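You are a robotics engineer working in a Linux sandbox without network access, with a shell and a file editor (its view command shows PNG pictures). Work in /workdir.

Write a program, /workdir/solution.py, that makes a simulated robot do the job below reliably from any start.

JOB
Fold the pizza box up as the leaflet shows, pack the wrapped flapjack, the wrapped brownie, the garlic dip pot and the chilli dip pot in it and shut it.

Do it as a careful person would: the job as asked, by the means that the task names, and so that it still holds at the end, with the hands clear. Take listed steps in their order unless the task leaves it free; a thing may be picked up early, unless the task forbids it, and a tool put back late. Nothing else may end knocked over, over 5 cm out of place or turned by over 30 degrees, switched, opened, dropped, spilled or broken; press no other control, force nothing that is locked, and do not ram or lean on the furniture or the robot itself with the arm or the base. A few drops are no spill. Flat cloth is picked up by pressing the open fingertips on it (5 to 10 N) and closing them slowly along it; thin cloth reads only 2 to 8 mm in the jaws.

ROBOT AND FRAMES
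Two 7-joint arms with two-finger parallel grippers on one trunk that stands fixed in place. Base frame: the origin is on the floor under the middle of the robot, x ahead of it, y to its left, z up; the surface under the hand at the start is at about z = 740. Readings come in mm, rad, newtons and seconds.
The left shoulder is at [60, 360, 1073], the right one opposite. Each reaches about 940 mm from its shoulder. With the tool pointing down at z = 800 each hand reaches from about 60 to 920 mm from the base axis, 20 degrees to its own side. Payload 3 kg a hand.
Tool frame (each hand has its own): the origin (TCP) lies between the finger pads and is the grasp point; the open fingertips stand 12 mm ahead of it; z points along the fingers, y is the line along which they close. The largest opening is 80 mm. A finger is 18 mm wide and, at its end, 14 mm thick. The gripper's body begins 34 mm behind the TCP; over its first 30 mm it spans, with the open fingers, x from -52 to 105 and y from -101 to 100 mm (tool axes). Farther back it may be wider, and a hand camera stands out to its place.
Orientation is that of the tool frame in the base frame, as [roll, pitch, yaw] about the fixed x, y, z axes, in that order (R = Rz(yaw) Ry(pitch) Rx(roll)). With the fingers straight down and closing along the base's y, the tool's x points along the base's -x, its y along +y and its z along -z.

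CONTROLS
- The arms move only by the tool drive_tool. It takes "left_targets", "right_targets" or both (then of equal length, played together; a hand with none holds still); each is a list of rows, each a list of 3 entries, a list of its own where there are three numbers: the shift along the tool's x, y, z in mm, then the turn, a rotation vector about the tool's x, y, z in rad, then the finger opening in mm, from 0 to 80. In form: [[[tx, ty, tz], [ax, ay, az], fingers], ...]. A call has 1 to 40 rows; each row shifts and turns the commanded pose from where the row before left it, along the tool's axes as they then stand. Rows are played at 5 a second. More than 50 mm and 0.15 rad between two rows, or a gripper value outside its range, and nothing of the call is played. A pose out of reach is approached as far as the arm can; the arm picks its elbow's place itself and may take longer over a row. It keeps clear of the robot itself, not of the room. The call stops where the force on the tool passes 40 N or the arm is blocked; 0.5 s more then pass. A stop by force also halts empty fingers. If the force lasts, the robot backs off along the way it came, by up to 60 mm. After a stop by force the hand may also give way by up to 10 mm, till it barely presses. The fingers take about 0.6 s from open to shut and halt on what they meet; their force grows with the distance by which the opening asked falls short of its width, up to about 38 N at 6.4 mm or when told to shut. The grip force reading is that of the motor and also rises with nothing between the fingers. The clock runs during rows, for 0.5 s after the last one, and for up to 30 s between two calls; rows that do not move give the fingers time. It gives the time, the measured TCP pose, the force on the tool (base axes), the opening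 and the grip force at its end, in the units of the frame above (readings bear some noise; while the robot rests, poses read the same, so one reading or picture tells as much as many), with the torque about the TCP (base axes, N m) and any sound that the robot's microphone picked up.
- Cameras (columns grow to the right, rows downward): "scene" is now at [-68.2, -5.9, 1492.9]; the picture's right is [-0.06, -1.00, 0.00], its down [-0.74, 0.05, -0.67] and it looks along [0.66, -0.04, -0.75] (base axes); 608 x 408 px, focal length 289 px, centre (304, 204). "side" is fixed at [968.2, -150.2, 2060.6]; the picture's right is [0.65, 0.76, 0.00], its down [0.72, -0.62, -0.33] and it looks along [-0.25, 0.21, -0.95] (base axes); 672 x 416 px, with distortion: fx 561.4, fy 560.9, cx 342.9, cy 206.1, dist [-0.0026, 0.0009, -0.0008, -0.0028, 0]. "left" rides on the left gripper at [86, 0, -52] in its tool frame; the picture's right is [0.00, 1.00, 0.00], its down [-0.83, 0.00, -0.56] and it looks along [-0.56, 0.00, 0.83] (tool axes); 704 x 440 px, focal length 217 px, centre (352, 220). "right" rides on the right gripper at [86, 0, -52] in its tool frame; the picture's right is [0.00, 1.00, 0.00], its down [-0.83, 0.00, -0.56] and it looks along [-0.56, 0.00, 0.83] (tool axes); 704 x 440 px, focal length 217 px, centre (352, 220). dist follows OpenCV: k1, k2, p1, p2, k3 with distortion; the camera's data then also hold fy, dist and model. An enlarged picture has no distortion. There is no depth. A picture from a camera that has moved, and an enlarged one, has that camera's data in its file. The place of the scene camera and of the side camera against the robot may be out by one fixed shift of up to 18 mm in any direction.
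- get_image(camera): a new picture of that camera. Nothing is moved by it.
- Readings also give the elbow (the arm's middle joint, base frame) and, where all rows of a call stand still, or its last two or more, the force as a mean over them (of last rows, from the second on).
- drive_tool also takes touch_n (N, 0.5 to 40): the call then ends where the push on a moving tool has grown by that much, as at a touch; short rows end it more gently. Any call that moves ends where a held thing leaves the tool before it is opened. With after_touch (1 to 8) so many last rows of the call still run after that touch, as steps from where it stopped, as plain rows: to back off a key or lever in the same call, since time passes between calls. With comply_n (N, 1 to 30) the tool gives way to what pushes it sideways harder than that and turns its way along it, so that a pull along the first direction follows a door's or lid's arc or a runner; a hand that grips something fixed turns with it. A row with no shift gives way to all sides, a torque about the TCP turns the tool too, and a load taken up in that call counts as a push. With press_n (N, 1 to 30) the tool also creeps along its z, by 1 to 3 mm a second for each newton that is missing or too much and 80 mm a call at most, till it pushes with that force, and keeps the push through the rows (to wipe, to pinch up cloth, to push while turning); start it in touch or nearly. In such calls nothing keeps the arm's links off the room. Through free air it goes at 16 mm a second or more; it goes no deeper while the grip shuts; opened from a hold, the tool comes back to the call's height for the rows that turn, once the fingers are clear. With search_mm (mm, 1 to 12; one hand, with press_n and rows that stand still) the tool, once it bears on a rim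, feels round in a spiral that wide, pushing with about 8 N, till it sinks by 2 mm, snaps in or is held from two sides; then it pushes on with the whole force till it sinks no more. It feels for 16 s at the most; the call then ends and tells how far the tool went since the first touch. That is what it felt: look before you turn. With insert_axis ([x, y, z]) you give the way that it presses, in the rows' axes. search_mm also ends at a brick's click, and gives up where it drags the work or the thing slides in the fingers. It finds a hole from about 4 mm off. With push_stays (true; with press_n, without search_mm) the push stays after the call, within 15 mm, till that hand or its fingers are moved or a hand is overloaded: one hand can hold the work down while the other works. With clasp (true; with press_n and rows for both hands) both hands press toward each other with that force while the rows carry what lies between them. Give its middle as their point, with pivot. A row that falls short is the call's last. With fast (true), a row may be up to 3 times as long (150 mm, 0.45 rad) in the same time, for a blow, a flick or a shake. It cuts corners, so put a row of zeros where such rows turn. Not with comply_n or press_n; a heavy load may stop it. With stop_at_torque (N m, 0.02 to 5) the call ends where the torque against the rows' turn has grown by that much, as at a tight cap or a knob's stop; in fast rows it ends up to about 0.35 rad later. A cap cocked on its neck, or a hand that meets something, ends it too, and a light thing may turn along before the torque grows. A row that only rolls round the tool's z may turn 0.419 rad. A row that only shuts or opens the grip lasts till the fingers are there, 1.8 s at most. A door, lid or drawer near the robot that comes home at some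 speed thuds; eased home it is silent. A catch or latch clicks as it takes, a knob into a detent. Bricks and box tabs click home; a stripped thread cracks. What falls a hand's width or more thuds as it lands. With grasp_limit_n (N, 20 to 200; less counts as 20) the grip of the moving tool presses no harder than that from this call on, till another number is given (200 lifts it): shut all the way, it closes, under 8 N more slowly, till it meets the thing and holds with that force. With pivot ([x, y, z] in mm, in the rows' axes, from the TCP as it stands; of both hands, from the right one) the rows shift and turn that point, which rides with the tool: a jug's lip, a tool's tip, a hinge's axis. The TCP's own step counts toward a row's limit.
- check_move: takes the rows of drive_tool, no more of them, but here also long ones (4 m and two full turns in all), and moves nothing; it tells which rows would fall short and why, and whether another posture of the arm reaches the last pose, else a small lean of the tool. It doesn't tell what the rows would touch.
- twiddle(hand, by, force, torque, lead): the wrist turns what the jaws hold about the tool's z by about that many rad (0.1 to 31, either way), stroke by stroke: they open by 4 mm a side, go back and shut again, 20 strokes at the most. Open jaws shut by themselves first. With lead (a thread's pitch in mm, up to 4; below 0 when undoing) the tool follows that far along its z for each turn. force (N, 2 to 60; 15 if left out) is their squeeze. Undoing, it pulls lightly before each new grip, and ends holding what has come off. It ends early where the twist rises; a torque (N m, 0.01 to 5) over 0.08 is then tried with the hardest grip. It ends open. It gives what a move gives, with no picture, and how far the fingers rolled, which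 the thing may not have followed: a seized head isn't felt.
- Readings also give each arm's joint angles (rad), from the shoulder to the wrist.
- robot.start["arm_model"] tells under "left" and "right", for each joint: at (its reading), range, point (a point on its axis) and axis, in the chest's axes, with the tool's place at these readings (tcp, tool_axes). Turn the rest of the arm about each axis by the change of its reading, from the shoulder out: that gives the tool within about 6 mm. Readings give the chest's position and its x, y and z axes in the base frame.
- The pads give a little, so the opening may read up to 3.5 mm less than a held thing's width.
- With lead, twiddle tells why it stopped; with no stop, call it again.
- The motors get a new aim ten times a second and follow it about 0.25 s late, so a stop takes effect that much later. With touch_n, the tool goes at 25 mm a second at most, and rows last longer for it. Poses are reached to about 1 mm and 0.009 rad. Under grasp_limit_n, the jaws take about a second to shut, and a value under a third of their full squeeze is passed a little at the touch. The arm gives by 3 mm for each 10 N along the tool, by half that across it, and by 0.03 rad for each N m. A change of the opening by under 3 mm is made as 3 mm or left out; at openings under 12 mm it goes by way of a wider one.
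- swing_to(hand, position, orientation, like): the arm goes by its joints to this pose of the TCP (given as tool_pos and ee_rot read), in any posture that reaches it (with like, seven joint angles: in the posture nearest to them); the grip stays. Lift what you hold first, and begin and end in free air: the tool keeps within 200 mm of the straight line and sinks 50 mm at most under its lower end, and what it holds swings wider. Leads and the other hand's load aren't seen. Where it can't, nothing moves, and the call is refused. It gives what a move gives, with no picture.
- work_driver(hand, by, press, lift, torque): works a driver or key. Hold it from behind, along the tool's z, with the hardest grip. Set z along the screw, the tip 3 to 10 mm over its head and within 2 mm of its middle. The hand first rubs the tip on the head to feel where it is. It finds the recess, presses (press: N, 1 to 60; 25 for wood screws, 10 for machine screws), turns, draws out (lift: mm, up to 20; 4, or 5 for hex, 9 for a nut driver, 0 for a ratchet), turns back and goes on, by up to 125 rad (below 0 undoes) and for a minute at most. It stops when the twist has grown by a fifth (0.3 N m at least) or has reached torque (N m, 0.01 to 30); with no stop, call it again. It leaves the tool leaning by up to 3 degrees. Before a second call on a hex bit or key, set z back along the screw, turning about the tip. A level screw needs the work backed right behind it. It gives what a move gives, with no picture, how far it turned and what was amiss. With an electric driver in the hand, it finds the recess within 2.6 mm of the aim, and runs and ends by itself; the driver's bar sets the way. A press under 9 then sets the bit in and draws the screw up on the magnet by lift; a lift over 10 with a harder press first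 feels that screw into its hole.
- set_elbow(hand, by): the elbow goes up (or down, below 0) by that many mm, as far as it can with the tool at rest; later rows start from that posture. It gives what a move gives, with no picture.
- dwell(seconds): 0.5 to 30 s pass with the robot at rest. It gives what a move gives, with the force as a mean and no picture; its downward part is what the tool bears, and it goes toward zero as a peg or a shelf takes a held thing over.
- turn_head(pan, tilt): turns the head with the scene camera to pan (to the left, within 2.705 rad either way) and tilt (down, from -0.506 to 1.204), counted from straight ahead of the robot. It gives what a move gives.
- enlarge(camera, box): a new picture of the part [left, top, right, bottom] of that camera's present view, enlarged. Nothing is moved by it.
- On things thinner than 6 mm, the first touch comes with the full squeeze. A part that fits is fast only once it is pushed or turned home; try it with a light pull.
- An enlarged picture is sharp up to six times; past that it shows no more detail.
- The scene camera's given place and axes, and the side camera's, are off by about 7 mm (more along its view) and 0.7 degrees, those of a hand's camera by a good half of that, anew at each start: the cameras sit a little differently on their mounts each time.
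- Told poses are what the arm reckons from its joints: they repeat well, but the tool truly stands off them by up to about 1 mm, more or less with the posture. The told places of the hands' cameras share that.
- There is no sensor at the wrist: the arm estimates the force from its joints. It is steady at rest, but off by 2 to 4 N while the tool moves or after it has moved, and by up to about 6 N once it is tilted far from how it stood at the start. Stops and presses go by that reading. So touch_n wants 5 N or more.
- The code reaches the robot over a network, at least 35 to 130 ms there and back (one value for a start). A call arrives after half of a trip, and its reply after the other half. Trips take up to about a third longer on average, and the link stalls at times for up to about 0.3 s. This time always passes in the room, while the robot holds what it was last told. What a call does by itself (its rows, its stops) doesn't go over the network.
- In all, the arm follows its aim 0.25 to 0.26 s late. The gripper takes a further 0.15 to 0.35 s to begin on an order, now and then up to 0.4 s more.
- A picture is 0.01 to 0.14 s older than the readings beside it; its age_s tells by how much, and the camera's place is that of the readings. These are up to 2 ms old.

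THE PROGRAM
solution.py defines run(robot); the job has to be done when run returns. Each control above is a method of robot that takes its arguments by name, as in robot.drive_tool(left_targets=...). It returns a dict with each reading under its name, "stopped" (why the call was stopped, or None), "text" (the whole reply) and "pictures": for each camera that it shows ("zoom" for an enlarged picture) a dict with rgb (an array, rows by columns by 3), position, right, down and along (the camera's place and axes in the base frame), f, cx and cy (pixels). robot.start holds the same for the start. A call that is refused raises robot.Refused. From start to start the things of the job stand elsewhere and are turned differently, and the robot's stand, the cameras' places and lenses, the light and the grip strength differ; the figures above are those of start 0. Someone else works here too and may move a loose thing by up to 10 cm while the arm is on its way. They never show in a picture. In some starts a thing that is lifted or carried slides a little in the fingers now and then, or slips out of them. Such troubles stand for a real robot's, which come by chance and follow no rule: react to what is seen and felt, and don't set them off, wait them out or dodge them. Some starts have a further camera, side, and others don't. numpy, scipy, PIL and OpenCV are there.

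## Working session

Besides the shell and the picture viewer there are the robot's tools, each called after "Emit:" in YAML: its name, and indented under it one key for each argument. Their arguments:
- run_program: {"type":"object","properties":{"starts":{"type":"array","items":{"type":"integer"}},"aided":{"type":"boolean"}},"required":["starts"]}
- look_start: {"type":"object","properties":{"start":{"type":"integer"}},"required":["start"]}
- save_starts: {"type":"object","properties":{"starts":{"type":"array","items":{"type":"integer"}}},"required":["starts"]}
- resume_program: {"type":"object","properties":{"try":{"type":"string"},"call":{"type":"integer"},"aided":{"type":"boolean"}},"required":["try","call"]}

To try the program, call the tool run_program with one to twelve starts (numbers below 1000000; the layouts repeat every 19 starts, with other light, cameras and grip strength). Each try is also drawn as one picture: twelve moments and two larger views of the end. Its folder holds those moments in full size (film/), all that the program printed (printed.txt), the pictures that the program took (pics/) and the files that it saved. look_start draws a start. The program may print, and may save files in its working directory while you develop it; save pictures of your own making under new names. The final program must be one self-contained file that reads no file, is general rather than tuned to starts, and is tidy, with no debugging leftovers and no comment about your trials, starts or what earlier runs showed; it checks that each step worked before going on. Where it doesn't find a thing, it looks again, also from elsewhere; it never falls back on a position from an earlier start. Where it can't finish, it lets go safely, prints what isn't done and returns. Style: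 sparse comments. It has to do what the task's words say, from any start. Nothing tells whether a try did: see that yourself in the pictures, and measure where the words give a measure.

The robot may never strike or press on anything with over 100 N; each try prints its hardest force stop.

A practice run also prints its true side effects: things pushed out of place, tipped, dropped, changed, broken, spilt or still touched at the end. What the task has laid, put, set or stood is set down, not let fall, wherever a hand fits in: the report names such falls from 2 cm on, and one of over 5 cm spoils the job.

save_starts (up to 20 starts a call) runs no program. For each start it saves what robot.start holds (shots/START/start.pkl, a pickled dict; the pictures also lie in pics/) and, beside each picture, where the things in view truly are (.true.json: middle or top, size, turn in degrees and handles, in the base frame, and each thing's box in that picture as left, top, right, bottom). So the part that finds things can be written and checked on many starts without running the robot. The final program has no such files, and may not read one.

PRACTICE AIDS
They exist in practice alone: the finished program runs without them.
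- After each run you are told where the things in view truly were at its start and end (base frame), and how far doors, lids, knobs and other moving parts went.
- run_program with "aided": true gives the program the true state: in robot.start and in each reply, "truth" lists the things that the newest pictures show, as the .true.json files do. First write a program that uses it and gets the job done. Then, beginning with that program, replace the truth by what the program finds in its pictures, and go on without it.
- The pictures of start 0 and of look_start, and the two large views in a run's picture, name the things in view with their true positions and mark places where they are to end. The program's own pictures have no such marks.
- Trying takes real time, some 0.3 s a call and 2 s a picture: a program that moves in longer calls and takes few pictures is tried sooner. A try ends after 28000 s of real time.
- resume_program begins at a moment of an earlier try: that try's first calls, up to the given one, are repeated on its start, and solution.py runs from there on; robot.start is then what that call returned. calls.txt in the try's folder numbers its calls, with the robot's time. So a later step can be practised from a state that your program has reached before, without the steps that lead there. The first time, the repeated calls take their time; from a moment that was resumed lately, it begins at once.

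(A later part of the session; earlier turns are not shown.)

Emit:
run_program:
  starts: [155,156,157,158,159,160,171,190]

```text
start 155: the program ran to its end; ended at 712 s after 460 calls; force stops 0; side effects: none; picture: runs/100_start155/film.png
truly, at the start (base frame, mm): pizza box middle [633.0, 116.0, 741.0], turned 46.0 degrees; wrapped flapjack middle [555.0, -258.0, 761.0], turned -150.0 degrees; pizza box inside top [632.0, 117.0, 743.0], turned 46.0 degrees; wrapped brownie middle [594.0, -324.0, 763.0], turned -150.0 degrees; garlic dip pot middle [551.0, -167.0, 765.0], turned -150.0 degrees; chilli dip pot middle [478.0, -209.0, 765.0], turned -150.0 degrees; green board middle [555.0, -257.0, 745.0], turned -150.0 degrees; small flame crown middle [565.0, -460.0, 757.0], turned -90.0 degrees; pizza box back wall middle [550.0, 197.0, 741.0], turned to 0.0 degrees (shut 90.0, open 0.0); pizza box right back ear middle [628.0, 276.0, 741.0], turned to 0.0 degrees (shut 90.0, open 0.0); burner cap middle [645.0, -460.0, 748.0], turned -90.0 degrees; pizza box right side middle [711.0, 196.0, 741.0], turned to 0.0 degrees (shut 90.0, open 0.0); pizza box left back ear middle [473.0, 117.0, 741.0], turned to 0.0 degrees (shut 90.0, open 0.0); pizza box lid middle [470.0, 274.0, 741.0], turned to 0.0 degrees (shut 90.0, open 0.0); pizza box left side middle [556.0, 36.0, 741.0], turned to 0.0 degrees (shut 90.0, open 0.0); pizza box right lid wing middle [539.0, 349.0, 741.0], turned to 0.0 degrees (shut 90.0, open 0.0)
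truly, at the end (base frame, mm): pizza box middle [484.0, 71.0, 741.0], turned 5.0 degrees; wrapped flapjack middle [447.0, 41.0, 754.0], turned -85.0 degrees; pizza box inside top [484.0, 72.0, 743.0], turned 5.0 degrees; wrapped brownie middle [519.0, 115.0, 756.0], turned -85.0 degrees; garlic dip pot middle [442.0, 124.0, 758.0], turned -134.0 degrees; chilli dip pot middle [521.0, 38.0, 758.0], turned -161.0 degrees; pizza box wall top middle [492.0, -23.0, 781.0], turned to 78.6 degrees (shut 90.0, open 0.0); pizza box inner wall middle [492.0, -19.0, 763.0], turned to 100.2 degrees (shut 90.0, open 0.0); pizza box front wall middle [492.0, -26.0, 761.0], turned to 89.4 degrees (shut 90.0, open 0.0); pizza box lid flap middle [491.0, -14.0, 763.0], turned to 85.5 degrees (shut 90.0, open 0.0); pizza box back wall middle [475.0, 168.0, 761.0], turned to 86.9 degrees (shut 90.0, open 0.0); pizza box right back ear middle [545.0, 170.0, 761.0], turned to 89.2 degrees (shut 90.0, open 0.0); pizza box right front ear middle [559.0, -17.0, 761.0], turned to 89.5 degrees (shut 90.0, open 0.0); pizza box left front ear middle [425.0, -28.0, 761.0], turned to 89.5 degrees (shut 90.0, open 0.0); pizza box lid middle [483.0, 78.0, 779.0], turned to 93.9 degrees (shut 90.0, open 0.0); pizza box left back ear middle [407.0, 158.0, 761.0], turned to 89.3 degrees (shut 90.0, open 0.0)
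truly, parts that move: pizza box back wall turns from 90 (shut) to 0 (open) degrees: 0 at the start, -2.4 to 90.7 on the way, 86.9 at the end; pizza box right back ear turns from 90 (shut) to 0 (open) degrees: 0 at the start, -72.5 to 154.1 on the way, 89.2 at the end; pizza box right side turns from 90 (shut) to 0 (open) degrees: 0 at the start, 0 to 158.6 on the way, 89.6 at the end; pizza box left back ear turns from 90 (shut) to 0 (open) degrees: 0 at the start, -71.4 to 158.2 on the way, 89.3 at the end; pizza box lid turns from 90 (shut) to 0 (open) degrees: 0 at the start, -1.5 to 93.9 on the way, 93.9 at the end; pizza box left side turns from 90 (shut) to 0 (open) degrees: 0 at the start, 0 to 158.2 on the way, 90.2 at the end; pizza box right lid wing turns from 90 (shut) to 0 (open) degrees: 0 at the start, 0 to 172 on the way, 98 at the end; pizza box lid flap turns from 90 (shut) to 0 (open) degrees: 0 at the start, -0.1 to 111.5 on the way, 85.5 at the end
The box is folded, packed and shut.

start 156: the program ran to its end; ended at 713 s after 472 calls; force stops 1, the hardest at 40 N; side effects: none; picture: runs/100_start156/film.png
truly, at the start (base frame, mm): pizza box middle [596.0, 150.0, 741.0], turned -9.0 degrees; wrapped flapjack middle [497.0, -172.0, 761.0], turned -126.0 degrees; pizza box inside top [596.0, 152.0, 743.0], turned -9.0 degrees; wrapped brownie middle [560.0, -217.0, 763.0], turned -126.0 degrees; garlic dip pot middle [456.0, -91.0, 765.0], turned -126.0 degrees; chilli dip pot middle [407.0, -159.0, 765.0], turned -126.0 degrees; green board middle [497.0, -172.0, 745.0], turned -126.0 degrees; small flame crown middle [515.0, -360.0, 757.0], turned -90.0 degrees; burner cap middle [595.0, -360.0, 748.0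], turned -90.0 degrees; pizza box left side middle [486.0, 168.0, 741.0], turned to 0.0 degrees (shut 90.0, open 0.0); pizza box left front ear middle [467.0, 52.0, 741.0], turned to 0.0 degrees (shut 90.0, open 0.0); pizza box front wall middle [577.0, 36.0, 741.0], turned to -0.0 degrees (shut 90.0, open 0.0); pizza box wall top middle [573.0, 13.0, 741.0], turned to 0.0 degrees (shut 90.0, open 0.0); pizza box left back ear middle [504.0, 282.0, 741.0], turned to 0.0 degrees (shut 90.0, open 0.0); pizza box inner wall middle [570.0, -9.0, 741.0], turned to 0.0 degrees (shut 90.0, open 0.0); burner head middle [550.0, -470.0, 765.0], turned -90.0 degrees
truly, at the end (base frame, mm): pizza box middle [433.0, 111.0, 741.0], turned 5.0 degrees; wrapped flapjack middle [397.0, 84.0, 754.0], turned -85.0 degrees; pizza box inside top [433.0, 112.0, 743.0], turned 5.0 degrees; wrapped brownie middle [469.0, 156.0, 756.0], turned -85.0 degrees; garlic dip pot middle [392.0, 165.0, 758.0], turned -110.0 degrees; chilli dip pot middle [470.0, 80.0, 758.0], turned -136.0 degrees; pizza box wall top middle [441.0, 17.0, 781.0], turned to 80.1 degrees (shut 90.0, open 0.0); pizza box right back ear middle [494.0, 210.0, 761.0], turned to 89.2 degrees (shut 90.0, open 0.0); pizza box right front ear middle [509.0, 23.0, 761.0], turned to 89.5 degrees (shut 90.0, open 0.0); pizza box front wall middle [442.0, 14.0, 761.0], turned to 89.3 degrees (shut 90.0, open 0.0); pizza box inner wall middle [441.0, 21.0, 763.0], turned to 98.7 degrees (shut 90.0, open 0.0); pizza box lid flap middle [441.0, 26.0, 763.0], turned to 85.7 degrees (shut 90.0, open 0.0); pizza box back wall middle [425.0, 208.0, 761.0], turned to 86.8 degrees (shut 90.0, open 0.0); pizza box lid middle [433.0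, 118.0, 780.0], turned to 93.7 degrees (shut 90.0, open 0.0); pizza box right lid wing middle [518.0, 123.0, 765.0], turned to 95.8 degrees (shut 90.0, open 0.0); pizza box left front ear middle [374.0, 12.0, 761.0], turned to 89.5 degrees (shut 90.0, open 0.0)
truly, parts that move: pizza box left side turns from 90 (shut) to 0 (open) degrees: 0 at the start, 0 to 158.1 on the way, 90.3 at the end; pizza box left front ear turns from 90 (shut) to 0 (open) degrees: 0 at the start, -67.7 to 157.2 on the way, 89.5 at the end; pizza box front wall turns from 90 (shut) to 0 (open) degrees: -0 at the start, -0 to 91.1 on the way, 89.3 at the end; pizza box wall top turns from 90 (shut) to 0 (open) degrees: 0 at the start, 0 to 98.4 on the way, 80.1 at the end; pizza box left back ear turns from 90 (shut) to 0 (open) degrees: 0 at the start, -70.9 to 160.2 on the way, 89.3 at the end; pizza box inner wall turns from 90 (shut) to 0 (open) degrees: 0 at the start, 0 to 109.2 on the way, 98.7 at the end; pizza box left lid wing turns from 90 (shut) to 0 (open) degrees: 0 at the start, 0 to 171.6 on the way, 95.9 at the end; pizza box back wall turns from 90 (shut) to 0 (open) degrees: -0 at the start, -2.6 to 90.7 on the way, 86.8 at the end
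moving the box: stopped in row 22 (right hand): the force on the tool passed its limit at 40 N (the readings are from after the stop); the commanded pose is now the measured one
The box is folded, packed and shut.

start 157: the program ran to its end; ended at 676 s after 454 calls; force stops 0; side effects: none; picture: runs/100_start157/film.png
truly, at the start (base frame, mm): pizza box middle [626.0, 213.0, 741.0], turned 34.0 degrees; wrapped flapjack middle [630.0, -80.0, 761.0], turned -95.0 degrees; pizza box inside top [625.0, 215.0, 743.0], turned 34.0 degrees; wrapped brownie middle [706.0, -86.0, 763.0], turned -95.0 degrees; garlic dip pot middle [552.0, -31.0, 765.0], turned -95.0 degrees; chilli dip pot middle [546.0, -115.0, 765.0], turned -95.0 degrees; pizza box left back ear middle [470.0, 247.0, 741.0], turned to 0.0 degrees (shut 90.0, open 0.0); pizza box back wall middle [561.0, 310.0, 741.0], turned to 0.0 degrees (shut 90.0, open 0.0); pizza box left side middle [534.0, 151.0, 741.0], turned to 0.0 degrees (shut 90.0, open 0.0); pizza box left lid wing middle [413.0, 347.0, 741.0], turned to 0.0 degrees (shut 90.0, open 0.0); green board middle [629.0, -79.0, 745.0], turned -95.0 degrees; pizza box lid middle [499.0, 402.0, 741.0], turned to 0.0 degrees (shut 90.0, open 0.0); burner cap middle [645.0, -360.0, 748.0], turned -90.0 degrees; small flame crown middle [565.0, -360.0, 757.0], turned -90.0 degrees; pizza box right back ear middle [654.0, 371.0, 741.0], turned to 0.0 degrees (shut 90.0, open 0.0); pizza box left front ear middle [599.0, 54.0, 741.0], turned to 0.0 degrees (shut 90.0, open 0.0)
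truly, at the end (base frame, mm): pizza box middle [418.0, 150.0, 741.0], turned 0.0 degrees; wrapped flapjack middle [378.0, 124.0, 754.0], turned -89.0 degrees; pizza box inside top [418.0, 152.0, 743.0], turned 0.0 degrees; wrapped brownie middle [456.0, 191.0, 756.0], turned -89.0 degrees; garlic dip pot middle [381.0, 206.0, 758.0], turned -84.0 degrees; chilli dip pot middle [452.0, 115.0, 758.0], turned -110.0 degrees; pizza box wall top middle [419.0, 56.0, 781.0], turned to 79.8 degrees (shut 90.0, open 0.0); pizza box right back ear middle [486.0, 244.0, 761.0], turned to 89.3 degrees (shut 90.0, open 0.0); pizza box right front ear middle [486.0, 57.0, 761.0], turned to 89.5 degrees (shut 90.0, open 0.0); pizza box lid flap middle [419.0, 65.0, 765.0], turned to 86.0 degrees (shut 90.0, open 0.0); pizza box back wall middle [417.0, 248.0, 761.0], turned to 86.8 degrees (shut 90.0, open 0.0); pizza box front wall middle [419.0, 53.0, 761.0], turned to 89.3 degrees (shut 90.0, open 0.0); pizza box inner wall middle [419.0, 60.0, 763.0], turned to 99.0 degrees (shut 90.0, open 0.0); pizza box lid middle [418.0, 157.0, 780.0], turned to 93.3 degrees (shut 90.0, open 0.0); pizza box right lid wing middle [503.0, 155.0, 766.0], turned to 98.9 degrees (shut 90.0, open 0.0); pizza box right side middle [509.0, 151.0, 761.0], turned to 90.4 degrees (shut 90.0, open 0.0)
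truly, parts that move: pizza box left back ear turns from 90 (shut) to 0 (open) degrees: 0 at the start, -70.9 to 158.4 on the way, 89.2 at the end; pizza box back wall turns from 90 (shut) to 0 (open) degrees: 0 at the start, -2.5 to 90.7 on the way, 86.8 at the end; pizza box left side turns from 90 (shut) to 0 (open) degrees: 0 at the start, 0 to 158.1 on the way, 89.4 at the end; pizza box left lid wing turns from 90 (shut) to 0 (open) degrees: 0 at the start, 0 to 172 on the way, 97.9 at the end; pizza box lid turns from 90 (shut) to 0 (open) degrees: 0 at the start, -1.7 to 93.3 on the way, 93.3 at the end; pizza box right back ear turns from 90 (shut) to 0 (open) degrees: 0 at the start, -72.2 to 157.6 on the way, 89.3 at the end; pizza box left front ear turns from 90 (shut) to 0 (open) degrees: 0 at the start, -66.7 to 157.3 on the way, 89.5 at the end; pizza box right lid wing turns from 90 (shut) to 0 (open) degrees: 0 at the start, 0 to 172 on the way, 98.9 at the end
The box is folded, packed and shut.

start 158: the program ran to its end; ended at 709 s after 458 calls; force stops 0; side effects: none; picture: runs/100_start158/film.png
truly, at the start (base frame, mm): pizza box middle [646.0, 158.0, 741.0], turned 83.0 degrees; wrapped flapjack middle [652.0, -120.0, 761.0], turned 83.0 degrees; pizza box inside top [645.0, 158.0, 743.0], turned 83.0 degrees; wrapped brownie middle [576.0, -110.0, 763.0], turned 83.0 degrees; garlic dip pot middle [727.0, -172.0, 765.0], turned 83.0 degrees; chilli dip pot middle [738.0, -89.0, 765.0], turned 83.0 degrees; pizza box back wall middle [531.0, 172.0, 741.0], turned to 0.0 degrees (shut 90.0, open 0.0); pizza box lid middle [421.0, 185.0, 741.0], turned to 0.0 degrees (shut 90.0, open 0.0); pizza box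 right lid wing middle [431.0, 287.0, 741.0], turned to 0.0 degrees (shut 90.0, open 0.0); pizza box right back ear middle [545.0, 282.0, 741.0], turned to 0.0 degrees (shut 90.0, open 0.0); pizza box left lid wing middle [406.0, 85.0, 741.0], turned to 0.0 degrees (shut 90.0, open 0.0); pizza box left back ear middle [518.0, 62.0, 741.0], turned to 0.0 degrees (shut 90.0, open 0.0); pizza box lid flap middle [315.0, 198.0, 741.0], turned to 0.0 degrees (shut 90.0, open 0.0); pizza box right side middle [660.0, 268.0, 741.0], turned to 0.0 degrees (shut 90.0, open 0.0); pizza box left side middle [633.0, 47.0, 741.0], turned to 0.0 degrees (shut 90.0, open 0.0); small flame crown middle [565.0, -410.0, 757.0], turned -90.0 degrees
truly, at the end (base frame, mm): pizza box middle [430.0, 119.0, 741.0], turned 1.0 degrees; wrapped flapjack middle [392.0, 95.0, 754.0], turned 91.0 degrees; pizza box inside top [430.0, 121.0, 743.0], turned 1.0 degrees; wrapped brownie middle [469.0, 163.0, 756.0], turned 90.0 degrees; garlic dip pot middle [393.0, 178.0, 758.0], turned 93.0 degrees; chilli dip pot middle [466.0, 87.0, 758.0], turned 68.0 degrees; pizza box wall top middle [431.0, 25.0, 781.0], turned to 79.3 degrees (shut 90.0, open 0.0); pizza box right front ear middle [498.0, 26.0, 761.0], turned to 89.5 degrees (shut 90.0, open 0.0); pizza box right back ear middle [498.0, 213.0, 761.0], turned to 89.3 degrees (shut 90.0, open 0.0); pizza box lid flap middle [431.0, 34.0, 764.0], turned to 85.8 degrees (shut 90.0, open 0.0); pizza box inner wall middle [431.0, 29.0, 763.0], turned to 99.5 degrees (shut 90.0, open 0.0); pizza box front wall middle [431.0, 22.0, 761.0], turned to 89.3 degrees (shut 90.0, open 0.0); pizza box back wall middle [428.0, 217.0, 761.0], turned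 to 86.8 degrees (shut 90.0, open 0.0); pizza box lid middle [430.0, 126.0, 780.0], turned to 93.5 degrees (shut 90.0, open 0.0); pizza box right lid wing middle [514.0, 125.0, 765.0], turned to 98.2 degrees (shut 90.0, open 0.0); pizza box right side middle [521.0, 120.0, 761.0], turned to 89.7 degrees (shut 90.0, open 0.0)
truly, parts that move: pizza box back wall turns from 90 (shut) to 0 (open) degrees: 0 at the start, -2.5 to 90.7 on the way, 86.8 at the end; pizza box lid turns from 90 (shut) to 0 (open) degrees: 0 at the start, -1.8 to 93.5 on the way, 93.5 at the end; pizza box right lid wing turns from 90 (shut) to 0 (open) degrees: 0 at the start, 0 to 172 on the way, 98.2 at the end; pizza box right back ear turns from 90 (shut) to 0 (open) degrees: 0 at the start, -68.5 to 155.9 on the way, 89.3 at the end; pizza box left lid wing turns from 90 (shut) to 0 (open) degrees: 0 at the start, 0 to 172 on the way, 98.9 at the end; pizza box left back ear turns from 90 (shut) to 0 (open) degrees: 0 at the start, -69.1 to 157.2 on the way, 89.3 at the end; pizza box lid flap turns from 90 (shut) to 0 (open) degrees: 0 at the start, 0 to 111.1 on the way, 85.8 at the end; pizza box right side turns from 90 (shut) to 0 (open) degrees: 0 at the start, 0 to 157.4 on the way, 89.7 at the end
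The box is folded, packed and shut.

start 159: the program ran to its end; ended at 750 s after 510 calls; force stops 0; side effects: none; picture: runs/100_start159/film.png
truly, at the start (base frame, mm): pizza box middle [605.0, 203.0, 741.0], turned 90.0 degrees; wrapped flapjack middle [553.0, -177.0, 761.0], turned -30.0 degrees; pizza box inside top [603.0, 203.0, 743.0], turned 90.0 degrees; wrapped brownie middle [591.0, -110.0, 763.0], turned -30.0 degrees; garlic dip pot middle [476.0, -226.0, 765.0], turned -30.0 degrees; chilli dip pot middle [549.0, -268.0, 765.0], turned -30.0 degrees; pizza box back wall middle [488.0, 202.0, 741.0], turned to 0.0 degrees (shut 90.0, open 0.0); green board middle [552.0, -178.0, 745.0], turned -30.0 degrees; pizza box left back ear middle [489.0, 91.0, 741.0], turned to 0.0 degrees (shut 90.0, open 0.0); pizza box lid middle [377.0, 202.0, 741.0], turned to 0.0 degrees (shut 90.0, open 0.0); pizza box right back ear middle [489.0, 313.0, 741.0], turned to 0.0 degrees (shut 90.0, open 0.0); pizza box left side middle [605.0, 92.0, 741.0], turned to 0.0 degrees (shut 90.0, open 0.0); pizza box left lid wing middle [375.0, 100.0, 741.0], turned to 0.0 degrees (shut 90.0, open 0.0); pizza box right side middle [604.0, 314.0, 741.0], turned to 0.0 degrees (shut 90.0, open 0.0); small flame crown middle [515.0, -410.0, 757.0], turned -90.0 degrees; burner cap middle [595.0, -410.0, 748.0], turned -90.0 degrees
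truly, at the end (base frame, mm): pizza box middle [452.0, 99.0, 741.0], turned 6.0 degrees; wrapped flapjack middle [417.0, 72.0, 754.0], turned -84.0 degrees; pizza box inside top [452.0, 101.0, 743.0], turned 6.0 degrees; wrapped brownie middle [489.0, 145.0, 756.0], turned -84.0 degrees; garlic dip pot middle [412.0, 152.0, 758.0], turned -34.0 degrees; chilli dip pot middle [490.0, 69.0, 758.0], turned -41.0 degrees; pizza box wall top middle [462.0, 6.0, 781.0], turned to 79.0 degrees (shut 90.0, open 0.0); pizza box right back ear middle [512.0, 199.0, 761.0], turned to 89.3 degrees (shut 90.0, open 0.0); pizza box front wall middle [462.0, 3.0, 761.0], turned to 89.3 degrees (shut 90.0, open 0.0); pizza box inner wall middle [462.0, 10.0, 763.0], turned to 99.8 degrees (shut 90.0, open 0.0); pizza box right front ear middle [529.0, 13.0, 761.0], turned to 89.5 degrees (shut 90.0, open 0.0); pizza box lid flap middle [461.0, 15.0, 763.0], turned to 85.5 degrees (shut 90.0, open 0.0); pizza box back wall middle [443.0, 197.0, 761.0], turned to 86.9 degrees (shut 90.0, open 0.0); pizza box lid middle [452.0, 106.0, 779.0], turned to 93.9 degrees (shut 90.0, open 0.0); pizza box left front ear middle [395.0, 0.0, 761.0], turned to 89.5 degrees (shut 90.0, open 0.0); pizza box right lid wing middle [537.0, 113.0, 764.0], turned to 95.7 degrees (shut 90.0, open 0.0)
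truly, parts that move: pizza box back wall turns from 90 (shut) to 0 (open) degrees: 0 at the start, -2.3 to 90.7 on the way, 86.9 at the end; pizza box left back ear turns from 90 (shut) to 0 (open) degrees: 0 at the start, -66.5 to 156.5 on the way, 89.3 at the end; pizza box lid turns from 90 (shut) to 0 (open) degrees: 0 at the start, -1.5 to 93.9 on the way, 93.9 at the end; pizza box right back ear turns from 90 (shut) to 0 (open) degrees: 0 at the start, -71.2 to 156.1 on the way, 89.3 at the end; pizza box left side turns from 90 (shut) to 0 (open) degrees: 0 at the start, 0 to 156.9 on the way, 90.1 at the end; pizza box left lid wing turns from 90 (shut) to 0 (open) degrees: 0 at the start, 0 to 172 on the way, 97.1 at the end; pizza box right side turns from 90 (shut) to 0 (open) degrees: 0 at the start, 0 to 158.2 on the way, 89.1 at the end; pizza box right lid wing turns from 90 (shut) to 0 (open) degrees: 0 at the start, 0 to 171.9 on the way, 95.7 at the end
wrapped flapjack packed: stopped in row 4 (right hand): the held thing left the tool; the commanded pose is now the measured one
wrapped brownie packed: stopped in row 1 (right hand): the held thing left the tool; the commanded pose is now the measured one
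The box is folded, packed and shut.

start 160: the program ran to its end; ended at 669 s after 449 calls; force stops 0; side effects: none; picture: runs/100_start160/film.png
truly, at the start (base frame, mm): pizza box middle [590.0, 200.0, 741.0], turned 71.0 degrees; wrapped flapjack middle [526.0, -119.0, 761.0], turned 99.0 degrees; pizza box inside top [588.0, 200.0, 743.0], turned 71.0 degrees; wrapped brownie middle [450.0, -131.0, 763.0], turned 99.0 degrees; garlic dip pot middle [612.0, -148.0, 765.0], turned 99.0 degrees; chilli dip pot middle [599.0, -65.0, 765.0], turned 99.0 degrees; small flame crown middle [515.0, -360.0, 757.0], turned -90.0 degrees; green board middle [527.0, -119.0, 745.0], turned 99.0 degrees; burner cap middle [595.0, -360.0, 748.0], turned -90.0 degrees; pizza box right side middle [627.0, 305.0, 741.0], turned to 0.0 degrees (shut 90.0, open 0.0); pizza box right back ear middle [518.0, 343.0, 741.0], turned to 0.0 degrees (shut 90.0, open 0.0); pizza box back wall middle [480.0, 238.0, 741.0], turned to 0.0 degrees (shut 90.0, open 0.0); pizza box right front ear middle [737.0, 266.0, 741.0], turned to 0.0 degrees (shut 90.0, open 0.0); burner head middle [550.0, -470.0, 765.0], turned -90.0 degrees; drip dish middle [375.0, -435.0, 749.0], turned -90.0 degrees; pizza box right lid wing middle [407.0, 372.0, 741.0], turned to 0.0 degrees (shut 90.0, open 0.0)
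truly, at the end (base frame, mm): pizza box middle [443.0, 112.0, 741.0], turned 6.0 degrees; wrapped flapjack middle [408.0, 82.0, 754.0], turned 97.0 degrees; pizza box inside top [443.0, 113.0, 743.0], turned 6.0 degrees; wrapped brownie middle [478.0, 156.0, 756.0], turned 96.0 degrees; garlic dip pot middle [402.0, 165.0, 758.0], turned 115.0 degrees; chilli dip pot middle [480.0, 81.0, 758.0], turned 89.0 degrees; pizza box wall top middle [454.0, 19.0, 781.0], turned to 80.2 degrees (shut 90.0, open 0.0); pizza box right back ear middle [502.0, 212.0, 761.0], turned to 89.4 degrees (shut 90.0, open 0.0); pizza box right front ear middle [521.0, 26.0, 761.0], turned to 89.5 degrees (shut 90.0, open 0.0); pizza box lid flap middle [453.0, 27.0, 765.0], turned to 85.9 degrees (shut 90.0, open 0.0); pizza box front wall middle [454.0, 16.0, 761.0], turned to 89.3 degrees (shut 90.0, open 0.0); pizza box inner wall middle [453.0, 23.0, 763.0], turned to 98.6 degrees (shut 90.0, open 0.0); pizza box back wall middle [433.0, 209.0, 761.0], turned to 86.8 degrees (shut 90.0, open 0.0); pizza box lid middle [443.0, 119.0, 780.0], turned to 93.3 degrees (shut 90.0, open 0.0); pizza box right lid wing middle [528.0, 126.0, 765.0], turned to 97.0 degrees (shut 90.0, open 0.0); pizza box left front ear middle [387.0, 12.0, 761.0], turned to 89.5 degrees (shut 90.0, open 0.0)
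truly, parts that move: pizza box right side turns from 90 (shut) to 0 (open) degrees: 0 at the start, 0 to 149.6 on the way, 89 at the end; pizza box right back ear turns from 90 (shut) to 0 (open) degrees: 0 at the start, -40.9 to 152.5 on the way, 89.4 at the end; pizza box back wall turns from 90 (shut) to 0 (open) degrees: 0 at the start, -2.3 to 90.7 on the way, 86.8 at the end; pizza box right front ear turns from 90 (shut) to 0 (open) degrees: 0 at the start, -41 to 155.1 on the way, 89.5 at the end; pizza box right lid wing turns from 90 (shut) to 0 (open) degrees: 0 at the start, 0 to 172 on the way, 97 at the end; pizza box lid turns from 90 (shut) to 0 (open) degrees: 0 at the start, -1.6 to 93.3 on the way, 93.3 at the end; pizza box left side turns from 90 (shut) to 0 (open) degrees: 0 at the start, 0 to 157.4 on the way, 89.8 at the end; pizza box left back ear turns from 90 (shut) to 0 (open) degrees: 0 at the start, -68.5 to 156.6 on the way, 89.3 at the end
The box is folded, packed and shut.

start 171: the program ran to its end; ended at 805 s after 511 calls; force stops 0; side effects: none; picture: runs/100_start171/film.png
truly, at the start (base frame, mm): pizza box middle [676.0, 190.0, 741.0], turned -6.0 degrees; wrapped flapjack middle [617.0, -159.0, 761.0], turned -167.0 degrees; pizza box inside top [676.0, 192.0, 743.0], turned -6.0 degrees; wrapped brownie middle [634.0, -234.0, 763.0], turned -167.0 degrees; garlic dip pot middle [640.0, -71.0, 765.0], turned -167.0 degrees; chilli dip pot middle [558.0, -89.0, 765.0], turned -167.0 degrees; green board middle [616.0, -158.0, 745.0], turned -167.0 degrees; pizza box left side middle [566.0, 202.0, 741.0], turned to 0.0 degrees (shut 90.0, open 0.0); pizza box left back ear middle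 [578.0, 317.0, 741.0], turned to 0.0 degrees (shut 90.0, open 0.0); pizza box left front ear middle [553.0, 85.0, 741.0], turned to -0.0 degrees (shut 90.0, open 0.0); pizza box left lid wing middle [599.0, 430.0, 743.0], turned to -0.0 degrees (shut 90.0, open 0.0); small flame crown middle [615.0, -460.0, 757.0], turned -90.0 degrees; pizza box back wall middle [688.0, 306.0, 742.0], turned to 0.2 degrees (shut 90.0, open 0.0); pizza box front wall middle [664.0, 75.0, 741.0], turned to -0.0 degrees (shut 90.0, open 0.0); burner cap middle [695.0, -460.0, 748.0], turned -90.0 degrees; pizza box wall top middle [661.0, 52.0, 741.0], turned to 0.0 degrees (shut 90.0, open 0.0)
truly, at the end (base frame, mm): pizza box middle [473.0, 95.0, 741.0], turned 1.0 degrees; wrapped flapjack middle [435.0, 71.0, 754.0], turned -88.0 degrees; pizza box inside top [473.0, 97.0, 743.0], turned 1.0 degrees; wrapped brownie middle [512.0, 139.0, 756.0], turned -89.0 degrees; garlic dip pot middle [436.0, 153.0, 758.0], turned -156.0 degrees; chilli dip pot middle [508.0, 63.0, 758.0], turned 178.0 degrees; pizza box wall top middle [475.0, 2.0, 781.0], turned to 78.3 degrees (shut 90.0, open 0.0); pizza box inner wall middle [475.0, 6.0, 763.0], turned to 100.4 degrees (shut 90.0, open 0.0); pizza box front wall middle [475.0, -1.0, 761.0], turned to 89.4 degrees (shut 90.0, open 0.0); pizza box lid flap middle [475.0, 9.0, 762.0], turned to 89.8 degrees (shut 90.0, open 0.0); pizza box back wall middle [471.0, 192.0, 761.0], turned to 90.3 degrees (shut 90.0, open 0.0); pizza box right front ear middle [543.0, 3.0, 761.0], turned to 89.5 degrees (shut 90.0, open 0.0); pizza box right back ear middle [540.0, 190.0, 761.0], turned to 89.7 degrees (shut 90.0, open 0.0); pizza box left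 front ear middle [408.0, 0.0, 761.0], turned to 89.5 degrees (shut 90.0, open 0.0); pizza box lid middle [473.0, 100.0, 779.0], turned to 90.6 degrees (shut 90.0, open 0.0); pizza box left back ear middle [402.0, 187.0, 761.0], turned to 89.9 degrees (shut 90.0, open 0.0)
truly, parts that move: pizza box left side turns from 90 (shut) to 0 (open) degrees: 0 at the start, 0 to 157.4 on the way, 89.9 at the end; pizza box left back ear turns from 90 (shut) to 0 (open) degrees: 0 at the start, -68.4 to 155 on the way, 89.9 at the end; pizza box left front ear turns from 90 (shut) to 0 (open) degrees: -0 at the start, -67.8 to 154.5 on the way, 89.5 at the end; pizza box left lid wing turns from 90 (shut) to 0 (open) degrees: -0 at the start, -0 to 172 on the way, 98.7 at the end; pizza box back wall turns from 90 (shut) to 0 (open) degrees: 0.2 at the start, -2.5 to 90.7 on the way, 90.3 at the end; pizza box front wall turns from 90 (shut) to 0 (open) degrees: -0 at the start, -0 to 91.6 on the way, 89.4 at the end; pizza box wall top turns from 90 (shut) to 0 (open) degrees: 0 at the start, 0 to 97.5 on the way, 78.3 at the end; pizza box inner wall turns from 90 (shut) to 0 (open) degrees: 0 at the start, 0 to 110 on the way, 100.4 at the end
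wrapped flapjack packed: stopped in row 3 (right hand): the force on the tool changed by as much as was asked; the commanded pose now lies on the row's line, as far along as the tool got
The box is folded, packed and shut.

start 190: the program ran to its end; ended at 607 s after 385 calls; force stops 4, the hardest at 40 N; side effects: none; picture: runs/100_start190/film.png
truly, at the start (base frame, mm): pizza box middle [676.0, 190.0, 741.0], turned -6.0 degrees; wrapped flapjack middle [617.0, -159.0, 761.0], turned -167.0 degrees; pizza box inside top [676.0, 192.0, 743.0], turned -6.0 degrees; wrapped brownie middle [634.0, -234.0, 763.0], turned -167.0 degrees; garlic dip pot middle [640.0, -71.0, 765.0], turned -167.0 degrees; chilli dip pot middle [558.0, -89.0, 765.0], turned -167.0 degrees; green board middle [616.0, -158.0, 745.0], turned -167.0 degrees; small flame crown middle [615.0, -460.0, 757.0], turned -90.0 degrees; pizza box left side middle [566.0, 202.0, 741.0], turned to 0.0 degrees (shut 90.0, open 0.0); burner cap middle [695.0, -460.0, 748.0], turned -90.0 degrees; pizza box left back ear middle [578.0, 317.0, 741.0], turned to 0.0 degrees (shut 90.0, open 0.0); pizza box inner wall middle [659.0, 30.0, 741.0], turned to 0.0 degrees (shut 90.0, open 0.0); pizza box left front ear middle [553.0, 85.0, 741.0], turned to -0.0 degrees (shut 90.0, open 0.0); pizza box wall top middle [661.0, 52.0, 741.0], turned to 0.0 degrees (shut 90.0, open 0.0); pizza box back wall middle [688.0, 306.0, 742.0], turned to 0.2 degrees (shut 90.0, open 0.0); pizza box front wall middle [664.0, 75.0, 741.0], turned to -0.0 degrees (shut 90.0, open 0.0)
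truly, at the end (base frame, mm): pizza box middle [533.0, 173.0, 742.0], turned -10.0 degrees; wrapped flapjack middle [617.0, -159.0, 761.0], turned -167.0 degrees; pizza box inside top [533.0, 175.0, 743.0], turned -10.0 degrees; wrapped brownie middle [634.0, -234.0, 763.0], turned -167.0 degrees; garlic dip pot middle [640.0, -71.0, 765.0], turned -167.0 degrees; chilli dip pot middle [558.0, -89.0, 765.0], turned -167.0 degrees; pizza box inner wall middle [514.0, 64.0, 787.0], turned to 69.8 degrees (shut 90.0, open 0.0); pizza box wall top middle [511.0, 50.0, 772.0], turned to 29.4 degrees (shut 90.0, open 0.0); pizza box left back ear middle [481.0, 278.0, 761.0], turned to 86.9 degrees (shut 90.0, open 0.0); pizza box right front ear middle [583.0, 70.0, 761.0], turned to 89.4 degrees (shut 90.0, open 0.0); pizza box front wall middle [514.0, 64.0, 755.0], turned to 44.4 degrees (shut 90.0, open 0.0); pizza box left front ear middle [450.0, 93.0, 761.0], turned to 88.7 degrees (shut 90.0, open 0.0); pizza box right back ear middle [618.0, 254.0, 761.0], turned to 86.7 degrees (shut 90.0, open 0.0); pizza box back wall middle [553.0, 288.0, 742.0], turned to 0.0 degrees (shut 90.0, open 0.0); pizza box lid middle [573.0, 397.0, 742.0], turned to -0.0 degrees (shut 90.0, open 0.0); pizza box left side middle [443.0, 189.0, 761.0], turned to 89.9 degrees (shut 90.0, open 0.0)
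truly, parts that move: pizza box left side turns from 90 (shut) to 0 (open) degrees: 0 at the start, 0 to 156.6 on the way, 89.9 at the end; pizza box left back ear turns from 90 (shut) to 0 (open) degrees: 0 at the start, -65.8 to 154.6 on the way, 86.9 at the end; pizza box inner wall turns from 90 (shut) to 0 (open) degrees: 0 at the start, 0 to 122 on the way, 69.8 at the end; pizza box left front ear turns from 90 (shut) to 0 (open) degrees: -0 at the start, -65.9 to 156.3 on the way, 88.7 at the end; pizza box wall top turns from 90 (shut) to 0 (open) degrees: 0 at the start, 0 to 70.3 on the way, 29.4 at the end; pizza box back wall turns from 90 (shut) to 0 (open) degrees: 0.2 at the start, -8.3 to 8.9 on the way, 0 at the end; pizza box front wall turns from 90 (shut) to 0 (open) degrees: -0 at the start, -0 to 91.7 on the way, 44.4 at the end; pizza box left lid wing turns from 90 (shut) to 0 (open) degrees: -0 at the start, -0 to 1.4 on the way, 1.3 at the end
moving the box: stopped in row 3 (right hand): the force on the tool passed its limit at 40 N (the readings are from after the stop); the commanded pose is now the measured one
moving the box: stopped in row 10 (right hand): the force on the tool passed its limit at 40 N (the readings are from after the stop); the commanded pose is now the measured one
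front wall rolled over: stopped in row 2 (left hand): the force on the tool passed its limit at 40 N (the readings are from after the stop); the commanded pose is now the measured one
front wall rolled over: stopped in row 11 (left hand): the force on the tool passed its limit at 40 N (the readings are from after the stop); the commanded pose is now the measured one
Not done: front wall rolled over, back wall up, right wing in, left wing in, flap in, wrapped flapjack packed, wrapped brownie packed, garlic dip pot packed, chilli dip pot packed, food counted, lid shut
```

View /workdir/runs/100_start190/film.png

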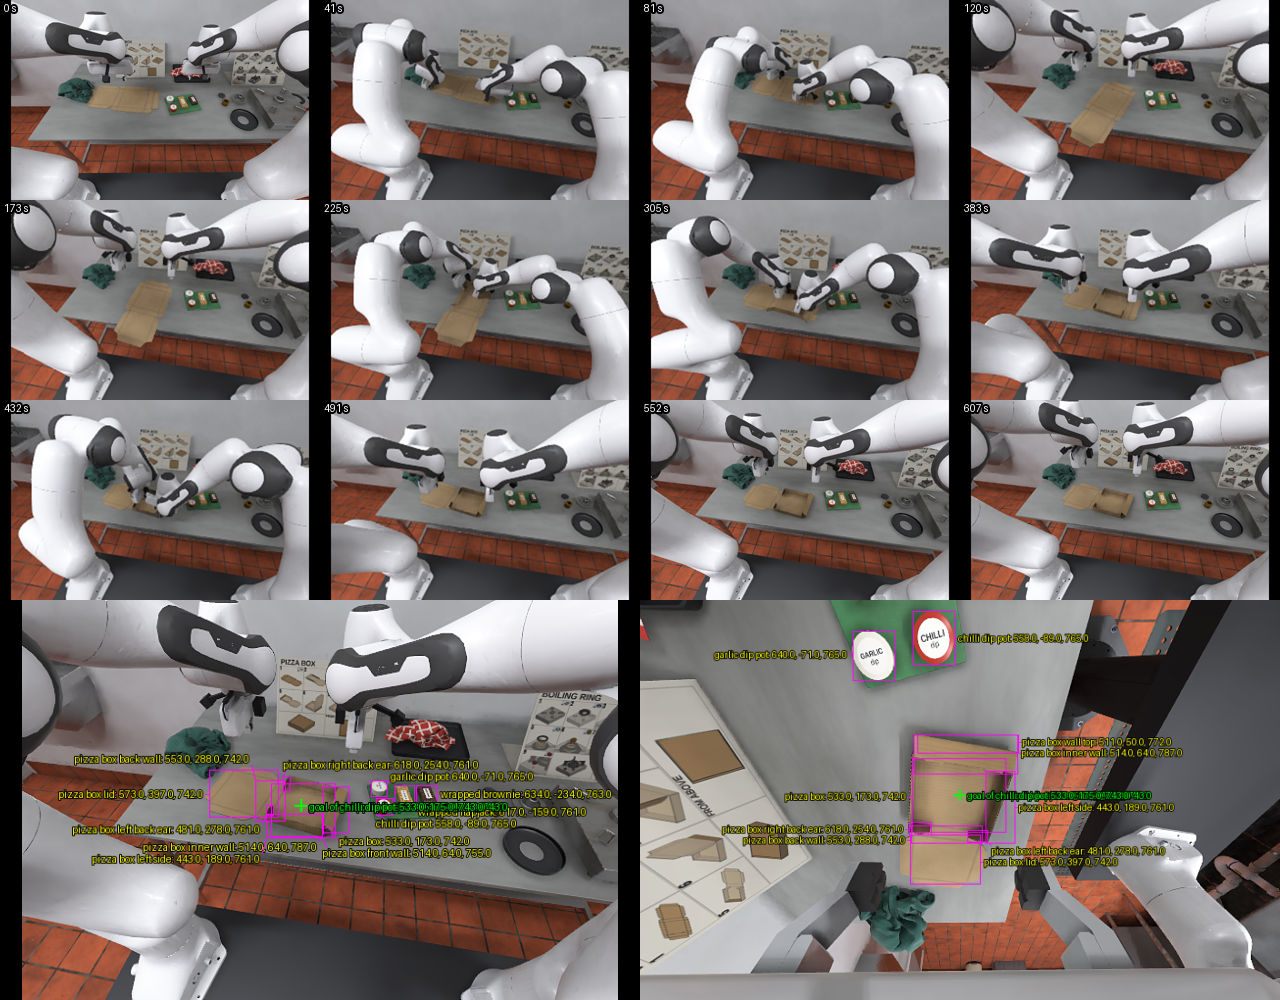

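```bash
cd /workdir && cat runs/100_start190/printed.txt; ls runs/100_start190 runs/100_start190/film; ls runs/100_start190/pics | tail -40
```

```text
moving the box: stopped in row 3 (right hand): the force on the tool passed its limit at 40 N (the readings are from after the stop); the commanded pose is now the measured one
moving the box: stopped in row 10 (right hand): the force on the tool passed its limit at 40 N (the readings are from after the stop); the commanded pose is now the measured one
front wall rolled over: stopped in row 2 (left hand): the force on the tool passed its limit at 40 N (the readings are from after the stop); the commanded pose is now the measured one
front wall rolled over: stopped in row 11 (left hand): the force on the tool passed its limit at 40 N (the readings are from after the stop); the commanded pose is now the measured one
Not done: front wall rolled over, back wall up, right wing in, left wing in, flap in, wrapped flapjack packed, wrapped brownie packed, garlic dip pot packed, chilli dip pot packed, food counted, lid shut
runs/100_start190:
calls.txt
film
film.png
pics
printed.txt
solution.py

runs/100_start190/film:
00_0s.png
01_41s.png
02_81s.png
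03_120s.png
04_173s.png
05_225s.png
06_305s.png
07_383s.png
08_432s.png
09_491s.png
10_552s.png
11_607s.png
360_right.json
360_right.png
361_scene.json
361_scene.png
363_left.json
363_left.png
364_right.json
364_right.png
371_left.json
371_left.png
372_right.json
372_right.png
374_left.json
374_left.png
375_right.json
375_right.png
376_scene.json
376_scene.png
378_left.json
378_left.png
384_left.json
384_left.png
385_right.json
385_right.png
386_scene.json
386_scene.png
388_left.json
388_left.png
389_right.json
389_right.png
418_left.json
418_left.png
419_right.json
419_right.png
421_left.json
421_left.png
422_right.json
422_right.png
423_scene.json
423_scene.png
```

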